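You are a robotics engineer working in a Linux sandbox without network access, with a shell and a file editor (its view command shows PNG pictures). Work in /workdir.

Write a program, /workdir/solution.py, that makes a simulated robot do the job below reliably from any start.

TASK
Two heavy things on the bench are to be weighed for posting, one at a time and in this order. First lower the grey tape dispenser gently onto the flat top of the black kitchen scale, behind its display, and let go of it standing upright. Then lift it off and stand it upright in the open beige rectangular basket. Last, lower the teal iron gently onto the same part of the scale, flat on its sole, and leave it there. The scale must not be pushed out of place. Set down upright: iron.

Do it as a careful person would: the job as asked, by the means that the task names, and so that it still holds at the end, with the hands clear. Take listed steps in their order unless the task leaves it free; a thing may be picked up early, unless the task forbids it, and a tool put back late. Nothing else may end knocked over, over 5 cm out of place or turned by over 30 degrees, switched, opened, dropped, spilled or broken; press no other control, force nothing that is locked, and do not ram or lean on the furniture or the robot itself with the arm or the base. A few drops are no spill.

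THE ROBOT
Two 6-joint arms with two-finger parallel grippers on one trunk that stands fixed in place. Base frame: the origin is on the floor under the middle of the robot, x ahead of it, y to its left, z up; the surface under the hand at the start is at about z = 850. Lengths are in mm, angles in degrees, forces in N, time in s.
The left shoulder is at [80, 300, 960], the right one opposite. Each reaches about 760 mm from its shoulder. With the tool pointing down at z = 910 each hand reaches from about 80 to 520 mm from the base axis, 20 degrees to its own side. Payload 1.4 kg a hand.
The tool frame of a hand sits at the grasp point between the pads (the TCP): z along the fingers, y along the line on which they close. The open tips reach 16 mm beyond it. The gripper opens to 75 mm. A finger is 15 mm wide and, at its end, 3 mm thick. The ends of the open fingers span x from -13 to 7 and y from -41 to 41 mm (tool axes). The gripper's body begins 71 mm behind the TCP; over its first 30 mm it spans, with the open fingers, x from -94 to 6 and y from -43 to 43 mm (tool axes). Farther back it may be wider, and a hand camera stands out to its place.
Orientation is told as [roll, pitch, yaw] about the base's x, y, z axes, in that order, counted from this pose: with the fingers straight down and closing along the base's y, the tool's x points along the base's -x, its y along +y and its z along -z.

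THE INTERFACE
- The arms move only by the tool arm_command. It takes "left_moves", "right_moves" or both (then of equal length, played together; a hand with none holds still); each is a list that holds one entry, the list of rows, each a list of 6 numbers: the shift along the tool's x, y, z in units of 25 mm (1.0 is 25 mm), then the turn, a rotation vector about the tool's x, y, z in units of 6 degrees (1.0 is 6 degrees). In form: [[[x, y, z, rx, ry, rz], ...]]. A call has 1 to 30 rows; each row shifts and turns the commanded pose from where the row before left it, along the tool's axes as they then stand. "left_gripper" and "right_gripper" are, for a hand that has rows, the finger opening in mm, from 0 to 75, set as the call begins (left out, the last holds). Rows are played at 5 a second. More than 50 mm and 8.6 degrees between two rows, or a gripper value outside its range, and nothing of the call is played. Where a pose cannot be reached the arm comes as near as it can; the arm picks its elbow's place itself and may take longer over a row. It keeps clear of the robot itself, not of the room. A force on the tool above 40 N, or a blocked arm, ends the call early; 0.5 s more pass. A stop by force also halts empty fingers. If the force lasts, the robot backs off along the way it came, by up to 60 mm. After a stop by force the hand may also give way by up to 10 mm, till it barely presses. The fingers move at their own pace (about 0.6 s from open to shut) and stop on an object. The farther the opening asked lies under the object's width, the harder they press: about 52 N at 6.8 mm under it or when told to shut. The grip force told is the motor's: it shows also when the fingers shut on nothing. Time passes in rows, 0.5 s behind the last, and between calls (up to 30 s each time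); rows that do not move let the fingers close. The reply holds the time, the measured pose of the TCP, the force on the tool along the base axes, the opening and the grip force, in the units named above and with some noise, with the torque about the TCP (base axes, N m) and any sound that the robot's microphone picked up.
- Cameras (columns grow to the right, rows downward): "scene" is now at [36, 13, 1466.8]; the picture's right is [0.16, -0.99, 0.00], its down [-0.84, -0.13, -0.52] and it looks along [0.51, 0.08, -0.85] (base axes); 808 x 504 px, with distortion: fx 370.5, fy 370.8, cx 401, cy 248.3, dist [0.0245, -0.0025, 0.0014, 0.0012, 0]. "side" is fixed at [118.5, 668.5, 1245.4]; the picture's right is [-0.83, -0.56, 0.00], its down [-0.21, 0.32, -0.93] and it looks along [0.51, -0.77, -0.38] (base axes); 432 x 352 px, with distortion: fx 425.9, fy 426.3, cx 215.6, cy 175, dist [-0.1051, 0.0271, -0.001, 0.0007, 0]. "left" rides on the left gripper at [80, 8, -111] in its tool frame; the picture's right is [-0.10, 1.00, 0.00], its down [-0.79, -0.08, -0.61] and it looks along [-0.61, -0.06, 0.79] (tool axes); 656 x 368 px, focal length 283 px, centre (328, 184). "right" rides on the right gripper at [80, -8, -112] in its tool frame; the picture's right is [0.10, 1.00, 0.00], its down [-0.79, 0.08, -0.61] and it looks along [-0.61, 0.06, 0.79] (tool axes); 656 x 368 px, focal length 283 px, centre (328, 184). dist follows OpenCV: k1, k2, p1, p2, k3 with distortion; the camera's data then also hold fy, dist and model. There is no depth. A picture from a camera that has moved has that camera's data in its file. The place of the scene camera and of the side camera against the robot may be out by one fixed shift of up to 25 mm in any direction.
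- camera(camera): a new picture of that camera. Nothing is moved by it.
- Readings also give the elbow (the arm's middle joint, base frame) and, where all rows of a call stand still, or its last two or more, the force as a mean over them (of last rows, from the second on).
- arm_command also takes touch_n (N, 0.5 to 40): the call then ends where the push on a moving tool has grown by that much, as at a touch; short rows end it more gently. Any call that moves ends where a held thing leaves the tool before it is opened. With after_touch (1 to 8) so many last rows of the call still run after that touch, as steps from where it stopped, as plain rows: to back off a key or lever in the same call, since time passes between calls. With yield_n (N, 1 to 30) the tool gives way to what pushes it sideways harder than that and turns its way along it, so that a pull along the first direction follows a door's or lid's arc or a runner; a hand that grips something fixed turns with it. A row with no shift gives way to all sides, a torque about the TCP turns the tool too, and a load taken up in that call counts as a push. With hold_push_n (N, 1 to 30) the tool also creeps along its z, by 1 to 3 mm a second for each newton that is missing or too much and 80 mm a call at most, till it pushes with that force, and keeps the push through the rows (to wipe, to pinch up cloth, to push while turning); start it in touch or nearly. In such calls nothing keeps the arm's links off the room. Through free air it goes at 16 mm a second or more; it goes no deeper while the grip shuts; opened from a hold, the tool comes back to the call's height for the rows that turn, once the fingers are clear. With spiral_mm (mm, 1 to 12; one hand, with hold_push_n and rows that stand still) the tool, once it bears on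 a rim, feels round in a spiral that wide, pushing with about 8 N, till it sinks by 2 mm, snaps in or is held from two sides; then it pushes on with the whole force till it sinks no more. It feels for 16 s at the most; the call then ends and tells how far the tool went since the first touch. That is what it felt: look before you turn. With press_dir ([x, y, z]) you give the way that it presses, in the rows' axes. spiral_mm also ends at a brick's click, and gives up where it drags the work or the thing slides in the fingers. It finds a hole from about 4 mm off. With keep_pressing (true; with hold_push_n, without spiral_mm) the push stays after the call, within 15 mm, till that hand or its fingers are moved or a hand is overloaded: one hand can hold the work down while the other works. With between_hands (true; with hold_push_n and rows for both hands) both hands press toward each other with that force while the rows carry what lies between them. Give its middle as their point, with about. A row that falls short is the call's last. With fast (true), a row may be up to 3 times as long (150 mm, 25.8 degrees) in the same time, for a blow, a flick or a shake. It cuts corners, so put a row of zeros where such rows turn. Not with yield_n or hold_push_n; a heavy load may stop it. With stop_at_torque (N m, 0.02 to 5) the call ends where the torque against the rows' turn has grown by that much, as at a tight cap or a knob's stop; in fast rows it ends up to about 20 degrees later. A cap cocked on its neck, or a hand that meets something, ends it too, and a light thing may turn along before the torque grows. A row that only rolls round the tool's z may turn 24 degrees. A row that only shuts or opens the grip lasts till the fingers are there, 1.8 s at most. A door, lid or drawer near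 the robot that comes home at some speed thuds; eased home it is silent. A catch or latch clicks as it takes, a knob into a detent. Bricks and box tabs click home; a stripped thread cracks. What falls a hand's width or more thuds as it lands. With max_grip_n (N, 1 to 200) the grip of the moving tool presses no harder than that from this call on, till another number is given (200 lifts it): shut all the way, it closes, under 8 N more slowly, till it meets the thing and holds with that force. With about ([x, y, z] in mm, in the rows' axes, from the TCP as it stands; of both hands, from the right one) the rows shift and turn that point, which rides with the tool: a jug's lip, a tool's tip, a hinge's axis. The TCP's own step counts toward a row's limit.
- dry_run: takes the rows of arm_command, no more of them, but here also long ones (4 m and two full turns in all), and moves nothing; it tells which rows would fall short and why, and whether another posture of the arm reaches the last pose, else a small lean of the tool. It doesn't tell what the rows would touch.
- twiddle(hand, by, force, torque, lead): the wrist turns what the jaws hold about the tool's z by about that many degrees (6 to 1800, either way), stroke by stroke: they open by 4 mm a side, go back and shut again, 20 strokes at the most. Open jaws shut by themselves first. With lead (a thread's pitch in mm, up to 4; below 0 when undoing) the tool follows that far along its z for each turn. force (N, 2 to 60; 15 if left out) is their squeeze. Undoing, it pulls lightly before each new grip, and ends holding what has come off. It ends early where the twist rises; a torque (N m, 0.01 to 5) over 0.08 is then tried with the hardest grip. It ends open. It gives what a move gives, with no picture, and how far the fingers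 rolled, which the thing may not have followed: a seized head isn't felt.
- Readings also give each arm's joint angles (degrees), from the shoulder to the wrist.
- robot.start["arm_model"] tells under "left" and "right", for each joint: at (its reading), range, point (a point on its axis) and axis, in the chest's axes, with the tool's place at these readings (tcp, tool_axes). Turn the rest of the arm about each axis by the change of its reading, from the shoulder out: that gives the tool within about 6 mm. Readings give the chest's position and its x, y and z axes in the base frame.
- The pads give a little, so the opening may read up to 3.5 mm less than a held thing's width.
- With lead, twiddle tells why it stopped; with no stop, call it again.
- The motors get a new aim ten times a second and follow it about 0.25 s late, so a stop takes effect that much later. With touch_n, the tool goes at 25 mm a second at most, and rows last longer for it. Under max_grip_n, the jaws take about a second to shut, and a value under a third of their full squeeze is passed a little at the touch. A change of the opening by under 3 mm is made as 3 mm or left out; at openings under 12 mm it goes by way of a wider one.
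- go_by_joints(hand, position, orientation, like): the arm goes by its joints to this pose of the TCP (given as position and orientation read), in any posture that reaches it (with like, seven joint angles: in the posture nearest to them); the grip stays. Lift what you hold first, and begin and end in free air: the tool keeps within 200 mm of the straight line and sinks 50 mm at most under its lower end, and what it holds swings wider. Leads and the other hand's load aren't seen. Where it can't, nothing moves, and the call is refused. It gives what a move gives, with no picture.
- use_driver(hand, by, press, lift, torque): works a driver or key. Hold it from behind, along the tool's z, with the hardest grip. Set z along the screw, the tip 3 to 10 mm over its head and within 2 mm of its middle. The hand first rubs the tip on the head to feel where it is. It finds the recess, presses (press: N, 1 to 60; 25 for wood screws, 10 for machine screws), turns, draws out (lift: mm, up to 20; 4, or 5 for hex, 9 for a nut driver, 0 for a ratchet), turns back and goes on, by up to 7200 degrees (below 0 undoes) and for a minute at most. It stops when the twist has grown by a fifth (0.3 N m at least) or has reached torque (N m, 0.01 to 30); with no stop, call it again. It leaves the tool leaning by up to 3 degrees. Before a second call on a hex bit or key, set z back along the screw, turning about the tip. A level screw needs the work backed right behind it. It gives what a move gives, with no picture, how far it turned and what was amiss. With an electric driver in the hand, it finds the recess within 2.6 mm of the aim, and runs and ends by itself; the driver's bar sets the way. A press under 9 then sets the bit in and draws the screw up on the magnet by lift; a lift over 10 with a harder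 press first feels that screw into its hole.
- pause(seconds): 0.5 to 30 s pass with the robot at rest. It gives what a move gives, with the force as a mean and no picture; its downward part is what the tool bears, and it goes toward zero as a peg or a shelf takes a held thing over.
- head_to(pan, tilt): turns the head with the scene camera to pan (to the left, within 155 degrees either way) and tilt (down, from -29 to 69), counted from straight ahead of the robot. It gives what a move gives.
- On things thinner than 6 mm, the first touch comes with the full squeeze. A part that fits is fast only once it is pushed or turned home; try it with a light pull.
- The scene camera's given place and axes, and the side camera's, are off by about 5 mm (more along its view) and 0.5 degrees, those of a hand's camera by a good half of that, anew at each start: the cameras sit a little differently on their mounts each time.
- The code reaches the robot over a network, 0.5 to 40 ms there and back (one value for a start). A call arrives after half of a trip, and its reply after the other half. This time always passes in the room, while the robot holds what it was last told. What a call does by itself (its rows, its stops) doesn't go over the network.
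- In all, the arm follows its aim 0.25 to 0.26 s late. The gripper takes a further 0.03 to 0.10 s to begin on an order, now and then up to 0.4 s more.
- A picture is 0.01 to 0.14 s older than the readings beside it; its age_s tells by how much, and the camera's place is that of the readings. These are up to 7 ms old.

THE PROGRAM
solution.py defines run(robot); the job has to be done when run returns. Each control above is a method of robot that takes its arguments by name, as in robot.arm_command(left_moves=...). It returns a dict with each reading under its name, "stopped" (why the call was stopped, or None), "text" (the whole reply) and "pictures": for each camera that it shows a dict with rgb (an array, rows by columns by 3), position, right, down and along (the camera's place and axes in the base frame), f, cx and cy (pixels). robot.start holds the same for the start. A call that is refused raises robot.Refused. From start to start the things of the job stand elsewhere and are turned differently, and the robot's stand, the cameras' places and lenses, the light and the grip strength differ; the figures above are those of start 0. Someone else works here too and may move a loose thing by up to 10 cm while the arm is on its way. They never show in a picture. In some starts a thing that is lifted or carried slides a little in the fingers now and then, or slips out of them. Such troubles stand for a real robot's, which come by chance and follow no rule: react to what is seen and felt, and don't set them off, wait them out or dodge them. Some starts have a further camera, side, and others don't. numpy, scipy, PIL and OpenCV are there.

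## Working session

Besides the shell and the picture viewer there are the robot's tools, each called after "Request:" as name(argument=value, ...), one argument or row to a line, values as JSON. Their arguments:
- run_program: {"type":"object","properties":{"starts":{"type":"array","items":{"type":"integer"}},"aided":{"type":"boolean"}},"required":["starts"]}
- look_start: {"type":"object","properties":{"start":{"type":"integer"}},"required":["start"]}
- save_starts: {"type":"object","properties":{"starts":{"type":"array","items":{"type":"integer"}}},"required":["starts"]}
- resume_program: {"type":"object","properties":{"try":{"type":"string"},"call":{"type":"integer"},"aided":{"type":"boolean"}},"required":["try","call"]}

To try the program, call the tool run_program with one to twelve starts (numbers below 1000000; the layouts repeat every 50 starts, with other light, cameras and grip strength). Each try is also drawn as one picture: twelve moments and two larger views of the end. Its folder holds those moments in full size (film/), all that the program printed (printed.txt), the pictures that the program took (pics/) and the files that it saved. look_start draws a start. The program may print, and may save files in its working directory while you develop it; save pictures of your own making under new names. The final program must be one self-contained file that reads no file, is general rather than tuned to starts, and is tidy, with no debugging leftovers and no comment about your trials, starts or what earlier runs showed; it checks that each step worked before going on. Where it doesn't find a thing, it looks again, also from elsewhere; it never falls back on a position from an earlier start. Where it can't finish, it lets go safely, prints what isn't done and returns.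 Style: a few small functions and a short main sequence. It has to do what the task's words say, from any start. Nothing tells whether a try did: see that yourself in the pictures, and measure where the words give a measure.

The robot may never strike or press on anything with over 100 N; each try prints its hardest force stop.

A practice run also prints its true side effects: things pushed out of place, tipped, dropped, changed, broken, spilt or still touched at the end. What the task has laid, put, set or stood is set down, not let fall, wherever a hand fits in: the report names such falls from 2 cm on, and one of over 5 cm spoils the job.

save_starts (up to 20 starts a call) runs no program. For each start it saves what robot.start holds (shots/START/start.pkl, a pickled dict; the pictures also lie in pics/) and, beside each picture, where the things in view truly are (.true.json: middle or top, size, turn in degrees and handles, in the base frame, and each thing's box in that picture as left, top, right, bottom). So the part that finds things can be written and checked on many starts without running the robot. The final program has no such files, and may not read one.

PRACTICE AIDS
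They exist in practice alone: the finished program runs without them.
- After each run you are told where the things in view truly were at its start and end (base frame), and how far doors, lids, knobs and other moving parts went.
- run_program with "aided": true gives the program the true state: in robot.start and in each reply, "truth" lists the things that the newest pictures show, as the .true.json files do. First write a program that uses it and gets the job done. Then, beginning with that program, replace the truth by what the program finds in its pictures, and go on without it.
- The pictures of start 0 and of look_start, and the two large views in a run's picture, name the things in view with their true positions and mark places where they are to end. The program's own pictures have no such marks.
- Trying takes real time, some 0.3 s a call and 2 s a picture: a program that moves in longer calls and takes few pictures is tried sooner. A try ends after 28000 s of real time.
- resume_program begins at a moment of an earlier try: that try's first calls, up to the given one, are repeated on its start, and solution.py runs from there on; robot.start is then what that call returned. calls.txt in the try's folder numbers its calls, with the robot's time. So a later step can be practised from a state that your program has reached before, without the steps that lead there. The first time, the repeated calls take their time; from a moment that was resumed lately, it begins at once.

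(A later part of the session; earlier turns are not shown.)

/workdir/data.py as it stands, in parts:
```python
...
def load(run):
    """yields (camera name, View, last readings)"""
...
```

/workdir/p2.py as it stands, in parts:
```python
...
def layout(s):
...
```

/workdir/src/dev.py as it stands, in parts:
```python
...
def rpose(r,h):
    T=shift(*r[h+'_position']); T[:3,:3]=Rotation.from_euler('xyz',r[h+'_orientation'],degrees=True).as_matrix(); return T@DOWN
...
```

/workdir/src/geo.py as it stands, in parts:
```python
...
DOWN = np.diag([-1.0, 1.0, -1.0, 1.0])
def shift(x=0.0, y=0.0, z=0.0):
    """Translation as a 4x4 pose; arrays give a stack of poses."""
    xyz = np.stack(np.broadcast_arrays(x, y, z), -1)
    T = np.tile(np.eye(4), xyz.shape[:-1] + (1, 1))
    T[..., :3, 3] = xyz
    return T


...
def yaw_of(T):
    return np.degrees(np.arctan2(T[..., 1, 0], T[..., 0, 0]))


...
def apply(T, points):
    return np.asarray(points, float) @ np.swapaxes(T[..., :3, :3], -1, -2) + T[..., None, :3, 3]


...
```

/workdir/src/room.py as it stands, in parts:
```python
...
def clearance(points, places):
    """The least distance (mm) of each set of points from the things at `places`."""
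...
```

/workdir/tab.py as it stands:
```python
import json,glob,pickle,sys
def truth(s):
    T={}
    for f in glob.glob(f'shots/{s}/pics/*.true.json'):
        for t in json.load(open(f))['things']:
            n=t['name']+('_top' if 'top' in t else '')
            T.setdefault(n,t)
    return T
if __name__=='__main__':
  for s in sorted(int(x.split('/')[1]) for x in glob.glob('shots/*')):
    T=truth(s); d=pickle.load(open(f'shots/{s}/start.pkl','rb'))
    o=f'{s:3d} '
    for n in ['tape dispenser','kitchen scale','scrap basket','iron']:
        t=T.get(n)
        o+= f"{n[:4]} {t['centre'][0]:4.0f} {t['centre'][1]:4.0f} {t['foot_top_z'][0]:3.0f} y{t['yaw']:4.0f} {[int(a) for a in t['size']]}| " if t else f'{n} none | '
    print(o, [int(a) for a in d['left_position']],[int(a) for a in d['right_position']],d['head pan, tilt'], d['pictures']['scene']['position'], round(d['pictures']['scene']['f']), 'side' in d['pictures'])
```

View /workdir/start0/pics/000_scene.png

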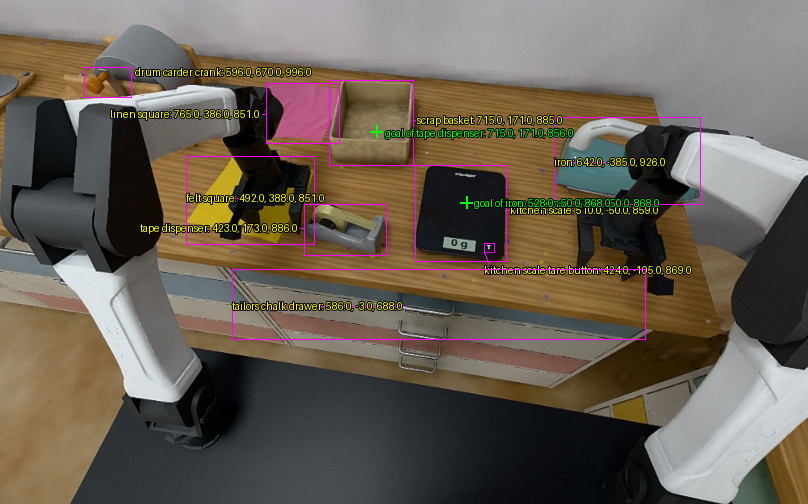

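```bash
cd /workdir; cat x7.py; python3 p2.py; python3 - <<'E'
import pickle
log=pickle.load(open('runs/016_start16/log.pkl','rb'))
print({k:(v if k not in('pictures','arm_model','text','truth') else '..') for k,v in log[0].items()})
for r in log[1:6]:
    print({k:(v if k not in('pictures','arm_model','truth','aim') else '..') for k,v in r.items()})
print({c:{k:v for k,v in p.items() if k!='rgb'} for c,p in log[0]['pictures'].items()})
E
```

```text
def run(robot):
    x=X(robot); h='left'; N='tape dispenser'
    try:
        x.park(); D=DISPENSER; T=x.tp(N)
        rad=np.degrees(np.arctan2(T[1,3]-300,T[0,3]-60)); flip=0 if np.cos(np.radians(yaw_of(T)-rad))>0 else 180
        G=shift(0,0,22)@turn('z',flip)@turn('y',-30)@DOWN
        x.goto(h,T@shift(z=70)@G@shift(z=-20),lab='goto')
        for rep in range(3):
            for i in range(4):
                T0=x.tp(N); x.move(h,T0@shift(z=60)@G@shift(z=-20),lab=None); x.note(robot.pause(seconds=1.5))
                if gap(T0,x.tp(N))[0]<2: break
            assert x.truth[N]['tilt']<10
            T=x.refine(h,D,x.tp(N)); x.move(h,T@shift(z=25)@G,lab=None); T=x.refine(h,D,T,15)
            x.move(h,T@G,step=8,lab=None); x.settle(h,1,lab=None)
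            x.play(h,[],rest=5,grip=0,lab='shut'); G1=x.inhand(h,D,inv(T)@x.pose(h)); P=x.pose(h); x.goal[h]=P
            def rel(): t=x.truth[N]; return np.r_[np.array(t['centre'])-x.pose(h)[:3,3],t['tilt'],x.r[h+'_width']]
            r0=rel(); last=r0; t0=x.r['t']
            x.load[h]=(6.1,apply(inv(G1),[[0,0,22]])[0]); x.move(h,P,step=8,tn=2,lab=None)
            try:
                for A in [shift(z=35)@P]+[shift(y=40*(k%2),z=35)@P for k in range(1,15)]:
                    x.move(h,A,step=12,lab=None)
                    if np.abs(rel()-last).max()>2.5: print('SLID',round(x.r['t']-t0,1),rel()-r0); last=rel()
                x.inhand(h,D,G1); x.move(h,shift(z=-5)@P,step=4,rest=2,lab=None)
            except AssertionError as e: print('LOST',round(x.r['t']-t0,1),rel()-r0,x.r['stopped'],[(k,v) for k,v in x.r.items() if 'sound' in k or 'hear' in k]); x.goto(h,shift(z=30)@x.pose(h))
            x.goal[h]=x.pose(h); x.load[h]=(0,np.zeros(3)); x.trim[h]=np.zeros(6); x.move(h,x.goal[h],step=8,tn=2,rest=1,lab=None)
            x.play(h,[],rest=4,grip=75,lab=None)
            x.move(h,shift(z=60)@x.goal[h],lab=None)
    finally: x.done()
 0 D 668 direct  0.13 turn  0.15  S(10,23,40R) B(16,27,47R) 0.11 wall 16 fing 18 body 13 ease 11 | iron 0.22 yaw 100 2.4s
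 1 D 764 direct  0.97 turn  0.99  S(10,23,40R) B(36,63,66R) 0.95 wall 8 fing 3 body 15 ease 7 | iron 0.06 yaw -95 1.1s
 2 D 669 direct  0.79 turn  0.77  S(2,22,-10C) B(16,27,47R) 0.73 wall 4 fing 6 body 6 ease 15 | iron 0.13 yaw 70 1.1s
 3 D 641 direct  0.20 turn  0.14  S(2,22,-20C) B(16,27,47R) 0.10 wall 19 fing 19 body 13 ease 42 | iron 0.04 yaw -95 3.2s
 4 D 680 direct  0.67 turn  0.69  S(10,23,30R) B(36,63,66R) 0.65 wall 14 fing 7 body 15 ease 58 | iron 0.06 yaw 105 1.6s
 5 D 649 direct  0.67 turn  0.52 T(10,23,-0R) S(2,22,40C) B(8,25,47C) 0.47 wall 4 fing 18 body 9 ease 9 | iron 0.05 yaw 80 1.7s
 6 D 721 direct  0.85 turn  0.87  S(10,23,30R) B(36,63,66R) 0.83 wall 11 fing 3 body 15 ease 14 | iron 0.07 yaw 80 1.1s
 7 D 709 direct  0.73 turn  0.73  S(2,22,-10C) B(36,63,66R) 0.66 wall 14 fing 7 body 15 ease 13 | iron 0.05 yaw -75 1.2s
 8 D 674 direct  0.62 turn  0.64  S(10,23,30R) B(36,63,66R) 0.60 wall 16 fing 11 body 15 ease 11 | iron 0.04 yaw -95 1.5s
 9 D 693 direct  0.21 turn  0.23  S(10,23,40R) B(22,32,53R) 0.19 wall 19 fing 11 body 11 ease 19 | iron 0.04 yaw -55 2.1s
10 D 663 direct  0.13 turn  0.15  S(16,27,47R) B(16,27,47R) 0.10 wall 19 fing 19 body 13 ease 12 | iron 0.05 yaw -95 2.5s
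11 D 634 direct  0.26 turn  0.21  S(2,22,-10C) B(16,27,47R) 0.08 wall 19 fing 19 body 13 ease 46 | iron 0.05 yaw 105 3.2s
12 D 731 direct 296.89 turn  0.67 T(2,22,10C) S(10,23,40R) B(36,63,66R) 0.62 wall 15 fing 9 body 15 ease 13 | iron 0.11 yaw 95 1.5s
13 D 678 direct  0.14 turn  0.17  S(10,23,40R) B(16,27,47R) 0.12 wall 15 fing 17 body 13 ease 10 | iron 0.16 yaw -95 2.1s
14 D 677 direct  0.17 turn  0.20  S(10,23,40R) B(22,32,53R) 0.15 wall 15 fing 15 body 13 ease 22 | iron 0.06 yaw -70 2.3s
15 D 705 direct  4.84 turn  0.94 T(2,22,-0C) S(10,23,40R) B(36,63,66R) 0.90 wall 4 fing 8 body 15 ease 58 | iron 0.03 yaw 65 1.4s
16 D 778 direct  5.43 turn  5.45  S(10,23,40R) B(36,63,66R) 5.41 wall 4 fing 2 body 15 ease -6 | iron 0.12 yaw 80 1.0s
17 D 718 direct  0.92 turn  0.94  S(10,23,40R) B(36,63,66R) 0.90 wall 4 fing 8 body 15 ease 41 | iron 0.05 yaw 65 1.1s
18 D 726 direct  0.62 turn  0.64  S(10,23,40R) B(36,63,66R) 0.60 wall 16 fing 11 body 15 ease 11 | iron 0.03 yaw -95 1.4s
19 D 669 direct  0.12 turn  0.14  S(10,23,40R) B(16,27,47R) 0.10 wall 19 fing 19 body 13 ease 12 | iron 0.08 yaw 90 2.3s
{'stopped': None, 'text': '..', 't': 0.0, 'left_position': [397.4, 300.6, 884.7], 'left_orientation': [-0.4, -0.1, 0.0], 'left_ft_force': [0.0, 1.4, 0.5], 'left_moment': [0.0, -0.03, -0.01], 'left_width': 75.0, 'left_gripper_force': 0.0, 'left_joint angles': [-0.3, 26.7, 0.0, 93.2, 59.9, 89.6, -0.3], 'left_elbow': [199.0, 300.9, 1196.0], 'right_position': [394.6, -299.9, 884.4], 'right_orientation': [-0.5, 0.5, 0.6], 'right_ft_force': [-0.2, 0.7, 0.3], 'right_moment': [-0.03, -0.02, 0.01], 'right_width': 75.0, 'right_gripper_force': 0.2, 'right_joint angles': [0.3, 26.8, 0.0, 93.4, 60.3, 90.5, -0.3], 'right_elbow': [199.0, -298.8, 1196.1], 'chest position': [0.2, 0.2, 959.9], 'chest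 axes': [[1.0, 0.0, 0.0], [0.0, 1.0, 0.0], [0.0, 0.0, 1.0]], 'head pan, tilt': [6.0, 48.4], 'truth': '..', 'pictures': '..', 'arm_model': '..', 'aim': {}}
{'stopped': None, 'text': 'taken', 'taken': '', 'truth': '..', 'pictures': '..'}
{'stopped': None, 'text': "t: 1.0\nleft_position: [378.9, 320.5, 891.6]\nleft_orientation: [-0.4, 0.1, 0.1]\nleft_ft_force: [5.6, -0.7, 0.0]\nleft_moment: [0.01, 0.01, 0.07]\nleft_width: 75.0\nleft_gripper_force: 0.1\nleft_joint angles: [-3.4, 22.7, 0.0, 97.5, 59.8, 89.6, -3.3]\nleft_elbow: [182.0, 307.1, 1203.0]\nright_position: [394.6, -299.7, 884.4]\nright_orientation: [-0.5, 0.5, 0.6]\nright_ft_force: [0.7, 0.4, -0.2]\nright_moment: [0.0, 0.02, 0.02]\nright_width: 75.0\nright_gripper_force: 0.1\nright_joint angles: [0.3, 26.8, 0.0, 93.4, 60.3, 90.5, -0.3]\nright_elbow: [199.0, -298.8, 1196.1]\nleft joints allow a turn about the tool's z of: [120.0, -120.0]\nchest position: [0.2, 0.2, 959.9]\nchest axes: [[1.0, 0.0, 0.0], [0.0, 1.0, 0.0], [0.0, 0.0, 1.0]]\nhead pan, tilt: [6.0, 48.4]", 't': 1.0, 'left_position': [378.9, 320.5, 891.6], 'left_orientation': [-0.4, 0.1, 0.1], 'left_ft_force': [5.6, -0.7, 0.0], 'left_moment': [0.01, 0.01, 0.07], 'left_width': 75.0, 'left_gripper_force': 0.1, 'left_joint angles': [-3.4, 22.7, 0.0, 97.5, 59.8, 89.6, -3.3], 'left_elbow': [182.0, 307.1, 1203.0], 'right_position': [394.6, -299.7, 884.4], 'right_orientation': [-0.5, 0.5, 0.6], 'right_ft_force': [0.7, 0.4, -0.2], 'right_moment': [0.0, 0.02, 0.02], 'right_width': 75.0, 'right_gripper_force': 0.1, 'right_joint angles': [0.3, 26.8, 0.0, 93.4, 60.3, 90.5, -0.3], 'right_elbow': [199.0, -298.8, 1196.1], "left joints allow a turn about the tool's z of": [120.0, -120.0], 'chest position': [0.2, 0.2, 959.9], 'chest axes': [[1.0, 0.0, 0.0], [0.0, 1.0, 0.0],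 [0.0, 0.0, 1.0]], 'head pan, tilt': [6.0, 48.4], 'truth': '..', 'pictures': '..', 'aim': '..'}
{'stopped': None, 'text': "t: 3.2\nleft_position: [377.5, 324.0, 1038.8]\nleft_orientation: [-0.2, -24.4, 0.2]\nleft_ft_force: [-1.2, 0.5, -4.3]\nleft_moment: [0.03, -0.08, -0.01]\nleft_width: 75.0\nleft_gripper_force: 0.0\nleft_joint angles: [-4.9, -1.6, 0.0, 93.5, 63.8, 87.9, -4.2]\nleft_elbow: [73.1, 301.1, 1223.9]\nright_position: [394.6, -299.7, 884.4]\nright_orientation: [-0.5, 0.5, 0.6]\nright_ft_force: [0.4, -0.5, -0.3]\nright_moment: [0.02, 0.0, 0.0]\nright_width: 75.0\nright_gripper_force: 0.0\nright_joint angles: [0.3, 26.8, 0.0, 93.4, 60.3, 90.5, -0.3]\nright_elbow: [199.0, -298.8, 1196.1]\nleft joints allow a turn about the tool's z of: [120.0, -130.0]\nchest position: [0.2, 0.2, 959.9]\nchest axes: [[1.0, 0.0, 0.0], [0.0, 1.0, 0.0], [0.0, 0.0, 1.0]]\nhead pan, tilt: [6.0, 48.4]", 't': 3.2, 'left_position': [377.5, 324.0, 1038.8], 'left_orientation': [-0.2, -24.4, 0.2], 'left_ft_force': [-1.2, 0.5, -4.3], 'left_moment': [0.03, -0.08, -0.01], 'left_width': 75.0, 'left_gripper_force': 0.0, 'left_joint angles': [-4.9, -1.6, 0.0, 93.5, 63.8, 87.9, -4.2], 'left_elbow': [73.1, 301.1, 1223.9], 'right_position': [394.6, -299.7, 884.4], 'right_orientation': [-0.5, 0.5, 0.6], 'right_ft_force': [0.4, -0.5, -0.3], 'right_moment': [0.02, 0.0, 0.0], 'right_width': 75.0, 'right_gripper_force': 0.0, 'right_joint angles': [0.3, 26.8, 0.0, 93.4, 60.3, 90.5, -0.3], 'right_elbow': [199.0, -298.8, 1196.1], "left joints allow a turn about the tool's z of": [120.0, -130.0], 'chest position': [0.2, 0.2, 959.9], 'chest axes': [[1.0, 0.0, 0.0], [0.0, 1.0, 0.0], [0.0, 0.0, 1.0]], 'head pan, tilt': [6.0, 48.4], 'truth': '..', 'pictures': '..', 'aim': '..'}
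{'stopped': None, 'text': 'taken', 'taken': '', 'truth': '..', 'pictures': '..'}
{'stopped': None, 'text': "t: 4.2\nleft_position: [377.4, 324.1, 1039.1]\nleft_orientation: [-0.2, -24.4, 0.2]\nleft_ft_force: [-0.4, -1.3, -2.5]\nleft_moment: [0.04, -0.07, 0.04]\nleft_width: 75.0\nleft_gripper_force: 0.0\nleft_joint angles: [-4.9, -1.6, 0.0, 93.4, 63.9, 87.9, -4.2]\nleft_elbow: [73.1, 301.1, 1223.9]\nright_position: [392.1, -328.1, 888.4]\nright_orientation: [-0.4, 1.2, 0.5]\nright_ft_force: [-5.4, 2.3, -1.1]\nright_moment: [0.0, -0.07, -0.07]\nright_width: 75.0\nright_gripper_force: 0.1\nright_joint angles: [-4.0, 26.7, 0.0, 92.7, 61.7, 90.5, -4.5]\nright_elbow: [198.1, -310.1, 1196.1]\nright joints allow a turn about the tool's z of: [130.0, -110.0]\nchest position: [0.2, 0.2, 959.9]\nchest axes: [[1.0, 0.0, 0.0], [0.0, 1.0, 0.0], [0.0, 0.0, 1.0]]\nhead pan, tilt: [6.0, 48.4]", 't': 4.2, 'left_position': [377.4, 324.1, 1039.1], 'left_orientation': [-0.2, -24.4, 0.2], 'left_ft_force': [-0.4, -1.3, -2.5], 'left_moment': [0.04, -0.07, 0.04], 'left_width': 75.0, 'left_gripper_force': 0.0, 'left_joint angles': [-4.9, -1.6, 0.0, 93.4, 63.9, 87.9, -4.2], 'left_elbow': [73.1, 301.1, 1223.9], 'right_position': [392.1, -328.1, 888.4], 'right_orientation': [-0.4, 1.2, 0.5], 'right_ft_force': [-5.4, 2.3, -1.1], 'right_moment': [0.0, -0.07, -0.07], 'right_width': 75.0, 'right_gripper_force': 0.1, 'right_joint angles': [-4.0, 26.7, 0.0, 92.7, 61.7, 90.5, -4.5], 'right_elbow': [198.1, -310.1, 1196.1], "right joints allow a turn about the tool's z of": [130.0, -110.0], 'chest position': [0.2, 0.2, 959.9], 'chest axes': [[1.0, 0.0, 0.0], [0.0, 1.0, 0.0], [0.0, 0.0, 1.0]], 'head pan, tilt': [6.0, 48.4], 'truth': '..', 'pictures': '..', 'aim': '..'}
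{'scene': {'position': array([  50.9,   10.2, 1483. ]), 'right': array([ 0.1039, -0.9946,  0.    ]), 'down': array([-0.7432, -0.0776, -0.6645]), 'along': array([ 0.6609,  0.069 , -0.7473]), 'f': 325.2, 'cx': 401.0, 'cy': 248.3, 'fy': 325.5, 'dist': array([ 0.0245, -0.0025,  0.0014,  0.0012,  0.    ]), 'model': 'radial', 'age_s': 0.113}, 'right': {'position': array([ 317. , -306.7,  996.8]), 'right': array([-0.1073,  0.9941, -0.0075]), 'down': array([0.7921, 0.0901, 0.6036]), 'along': array([ 0.6008,  0.0589, -0.7972]), 'f': 283.4, 'cx': 328.0, 'cy': 184.0, 'age_s': 0.113}, 'left': {'position': array([316.6, 308.6, 996. ]), 'right': array([ 0.0978,  0.9952, -0.0083]), 'down': array([ 0.7865, -0.0722,  0.6134]), 'along': array([ 0.6098, -0.0665, -0.7897]), 'f': 283.4, 'cx': 328.0, 'cy': 184.0, 'age_s': 0.103}, 'side': {'position': array([ 592.6,  743.2, 1272.4]), 'right': array([-0.9902,  0.1396,  0.    ]), 'down': array([ 0.051 ,  0.3615, -0.931 ]), 'along': array([-0.13  , -0.9219, -0.365 ]), 'f': 328.4, 'cx': 215.6, 'cy': 175.0, 'fy': 328.7, 'dist': array([-0.1051,  0.0271, -0.001 ,  0.0007,  0.    ]), 'model': 'radial', 'age_s': 0.108}}
```

```bash
cd /workdir; cat > b1.py <<'E'
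import sys; sys.path.insert(0,'src')
from p2 import *
import pickle
H=np.vstack([OPEN_FINGERS,GRIPPER_BODY])
for s in range(20):
    P=layout(s); o=f'{s:2d} iron {P["iron"][:2,3]} {yaw_of(P["iron"]):5.0f} disp {P["dispenser"][:2,3]} {yaw_of(P["dispenser"]):5.0f}'
    for h,y in (('left',300),('right',-300)):
        T=shift(397,y,885)@DOWN
        up=shift(z=np.arange(0,125,10))@T
        back=shift(x=-np.arange(0,125,10)*.3,z=np.arange(0,125,10))@T
        o+=f' | {h} start {clearance(apply(T,H),P):4.0f} up {clearance(apply(up,H),P).min():4.0f} back {clearance(apply(back,H),P).min():4.0f}'
    print(o)
E
python3 b1.py; cat a7.py | head -30
```

```text
 0 iron [ 642. -385.]    78 disp [423. 173.]    81 | left start    1 up    1 back    1 | right start  100 up  100 back  100
 1 iron [ 475. -314.]   153 disp [400. 183.]  -159 | left start   16 up   16 back   16 | right start  -28 up  -28 back  -28
 2 iron [ 640. -273.]   -54 disp [388. 248.]   -46 | left start  -24 up  -24 back  -25 | right start  100 up  100 back  100
 3 iron [ 462. -304.]  -140 disp [352. 125.]   -96 | left start   43 up   43 back   43 | right start  -30 up  -30 back  -30
 4 iron [ 564. -334.]    75 disp [373. 195.]  -132 | left start   -6 up   -6 back   -7 | right start   48 up   48 back   48
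 5 iron [ 593. -438.]   -14 disp [360. 115.]    84 | left start  100 up  100 back  100 | right start   50 up   50 back   49
 6 iron [ 620. -230.]     2 disp [383. 255.]   136 | left start  -26 up  -26 back  -27 | right start   49 up   49 back   49
 7 iron [ 363. -259.]   -75 disp [368. 162.]     1 | left start   48 up   48 back   48 | right start  -28 up  -28 back  -28
 8 iron [ 542. -292.]   146 disp [435. 243.]   132 | left start  -25 up  -25 back  -25 | right start  -13 up  -13 back  -13
 9 iron [ 469. -377.]   -93 disp [376. 120.]    73 | left start   44 up   44 back   43 | right start    1 up  -13 back  -10
10 iron [ 450. -429.]   152 disp [424.  66.]  -148 | left start  100 up  100 back  100 | right start   -5 up   -5 back   -5
11 iron [ 398. -243.]    84 disp [419. 150.]    13 | left start  100 up  100 back  100 | right start  -25 up  -25 back  -25
12 iron [ 613. -395.]    92 disp [446.  57.]   -32 | left start  100 up  100 back  100 | right start   20 up   20 back   20
13 iron [ 501. -294.]   148 disp [458. 205.]  -119 | left start   10 up   10 back   10 | right start  -28 up  -28 back  -28
14 iron [ 530. -468.]  -104 disp [356.  38.]   179 | left start  100 up  100 back  100 | right start   20 up   20 back   20
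15 iron [ 470. -365.]   -44 disp [382. 112.]   -68 | left start   41 up   41 back   41 | right start   -3 up  -13 back  -13
16 iron [ 634. -438.]    37 disp [437. 134.]  -150 | left start   49 up   49 back   49 | right start  100 up  100 back  100
17 iron [ 585. -406.]   -28 disp [455. 143.]  -177 | left start  100 up  100 back  100 | right start   32 up   32 back   32
18 iron [ 489. -292.]  -178 disp [399.  72.]  -134 | left start  100 up  100 back  100 | right start  -17 up  -18 back  -18
19 iron [ 493. -299.]   -14 disp [469. 129.]   125 | left start   31 up   31 back   31 | right start   -4 up  -13 back  -13
import sys; sys.path.insert(0,'src')
from dev import *
from scipy.optimize import least_squares
V=[]
for f in sorted(glob.glob('shots/*/start.pkl')):
    d=pickle.load(open(f,'rb'))
    for h in('left','right'):
        v=View(d['pictures'][h]); v.tool=rpose(d,h); v.w=d[h+'_width']; V.append(v)
for run in sorted(glob.glob('runs/016*')):
    W=views(run,['left','right']); 
    for v in (W[0],W[-4]): v.w=75; V.append(v)
for v in V: v.hidden[:]=0; v.hidden[205:]=1; v.T=v.tool
def model(p,w):
    h=w/2+p[5]; f=[(p[0],h,16),(p[0],h+p[1],16),(p[2],h,15),(7,h+p[3],-14),(p[4],h,-14),(7,h,-14)]
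    f+= [(7,h+p[3]*1.8,-44),(p[4]-12,h,-44),(7,h,-44)][1:]
    return [Part('finger',np.array(f)*[1,s,1]) for s in(1,-1)]
p=np.array([5.5,1,-10,7,-30,0.3])
for it in range(7):
    rows=[];rhs=[];D=[];M=[]
    for v in V:
        parts=model(p,v.w); v.T,m=fit(v,parts,v.tool,(3.5,3.5,3.5,.3,.3,.3),(8,6,4,3,2,1.5,1.5),v.pose[:3,3]); M.append(m)
        if m<.4: continue
        D.append((inv(v.tool)@v.T)[:3,3])
        pts,nor,col=outline(v,parts,v.T); off,w=seek_edges(v,pts,nor,col,1.5); tgt=v.pixels(pts)+off[:,None]*nor
        v.tgt=tgt[w>.4]
    D=np.array(D); good=[v for v,m in zip(V,M) if m>=.4]
    def res(x):
        out=[]
        for v in good:
            T=v.T@shift(*(-D.mean(0)*.7))
```

```bash
cd /workdir; cat > b1.py <<'E'
import sys; sys.path.insert(0,'src')
from p2 import *
from dev import rpose
import pickle
H=np.vstack([OPEN_FINGERS,GRIPPER_BODY])
for s in range(20):
    d=pickle.load(open(f'shots/{s}/start.pkl','rb'))
    P=layout(s); o=f'{s:2d} iron {P["iron"][:2,3]} {yaw_of(P["iron"]):5.0f}'
    for h,y in (('left',300),('right',-300)):
        T=rpose(d,h)
        up=shift(z=np.arange(0,125,10))@T
        back=shift(x=-np.arange(0,125,10)*.3,z=np.arange(0,125,10))@T
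        o+=f' | {h} {T[:3,3].round()} {d[h+"_orientation"][1]:4.0f} start {clearance(apply(T,H),P):4.0f} up {clearance(apply(up,H),P).min():4.0f} back {clearance(apply(back,H),P).min():4.0f}'
    print(o,d['head pan, tilt'])
E
python3 b1.py
```

```text
 0 iron [ 642. -385.]    78 | left [397. 297. 886.]    0 start   -1 up   -1 back   -1 | right [ 398. -302.  885.]   -0 start  100 up  100 back  100 [9.0, 58.6]
 1 iron [ 475. -314.]   153 | left [397. 300. 887.]   -0 start   16 up   16 back   16 | right [ 379. -411.  886.]   -0 start   27 up   27 back   27 [-15.4, 53.9]
 2 iron [ 640. -273.]   -54 | left [319. 545. 887.]   -1 start  100 up  100 back  100 | right [ 398. -301.  885.]   -0 start  100 up  100 back  100 [3.8, 44.2]
 3 iron [ 462. -304.]  -140 | left [398. 298. 887.]   -0 start   42 up   42 back   42 | right [ 389. -221.  886.]   -0 start    1 up   -1 back    1 [-11.7, 56.5]
 4 iron [ 564. -334.]    75 | left [306. 298. 884.]   -0 start   22 up   22 back   22 | right [ 397. -300.  884.]    0 start   47 up   47 back   47 [-9.2, 51.7]
 5 iron [ 593. -438.]   -14 | left [396. 297. 885.]    0 start  100 up  100 back   49 | right [ 399. -303.  885.]   -0 start   47 up   47 back   46 [-22.2, 56.5]
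 6 iron [ 620. -230.]     2 | left [498. 300. 875.]   -0 start   34 up   34 back   29 | right [ 398. -302.  884.]   -0 start   49 up   49 back   49 [9.6, 50.1]
 7 iron [ 363. -259.]   -75 | left [394. 300. 892.]    1 start   46 up   46 back   46 | right [ 499. -304.  880.]   -1 start   -6 up   -6 back   -6 [-28.1, 53.2]
 8 iron [ 542. -292.]   146 | left [306. 300. 885.]   -0 start   33 up   33 back   33 | right [ 306. -302.  884.]   -0 start   34 up   34 back   34 [-15.4, 64.3]
 9 iron [ 469. -377.]   -93 | left [399. 300. 886.]   -0 start   43 up   43 back   42 | right [ 307. -301.  884.]   -0 start   50 up   50 back   50 [-13.4, 59.4]
10 iron [ 450. -429.]   152 | left [394. 300. 887.]    0 start  100 up  100 back  100 | right [ 497. -300.  873.]    0 start   17 up   17 back   17 [-28.4, 52.8]
11 iron [ 398. -243.]    84 | left [396. 299. 885.]    0 start  100 up  100 back  100 | right [ 499. -304.  878.]   -1 start  -12 up  -12 back  -12 [-21.1, 56.2]
12 iron [ 613. -395.]    92 | left [397. 299. 886.]   -0 start  100 up  100 back  100 | right [ 399. -299.  885.]   -0 start   20 up   20 back   20 [-5.9, 55.9]
13 iron [ 501. -294.]   148 | left [397. 302. 886.]   -0 start   11 up   11 back   11 | right [ 377. -409.  885.]    0 start   61 up   61 back   61 [-11.8, 55.4]
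14 iron [ 530. -468.]  -104 | left [400. 302. 885.]   -0 start  100 up  100 back  100 | right [ 397. -299.  885.]    0 start   20 up   20 back   20 [-9.8, 53.6]
15 iron [ 470. -365.]   -44 | left [396. 300. 889.]    0 start   41 up   41 back   41 | right [ 306. -300.  884.]   -0 start    6 up    6 back    6 [-26.6, 57.4]
16 iron [ 634. -438.]    37 | left [397. 301. 885.]   -0 start   50 up   50 back   50 | right [ 395. -300.  884.]    0 start  100 up  100 back  100 [6.0, 48.4]
17 iron [ 585. -406.]   -28 | left [397. 301. 885.]   -0 start  100 up  100 back  100 | right [ 394. -301.  884.]    1 start   32 up   32 back   32 [-7.1, 53.4]
18 iron [ 489. -292.]  -178 | left [394. 300. 889.]    1 start  100 up  100 back  100 | right [ 380. -407.  885.]   -0 start   14 up   14 back   14 [-25.9, 56.3]
19 iron [ 493. -299.]   -14 | left [398. 300. 885.]   -0 start   30 up   30 back   30 | right [ 306. -300.  885.]   -0 start   11 up   11 back   11 [-8.5, 48.3]
```

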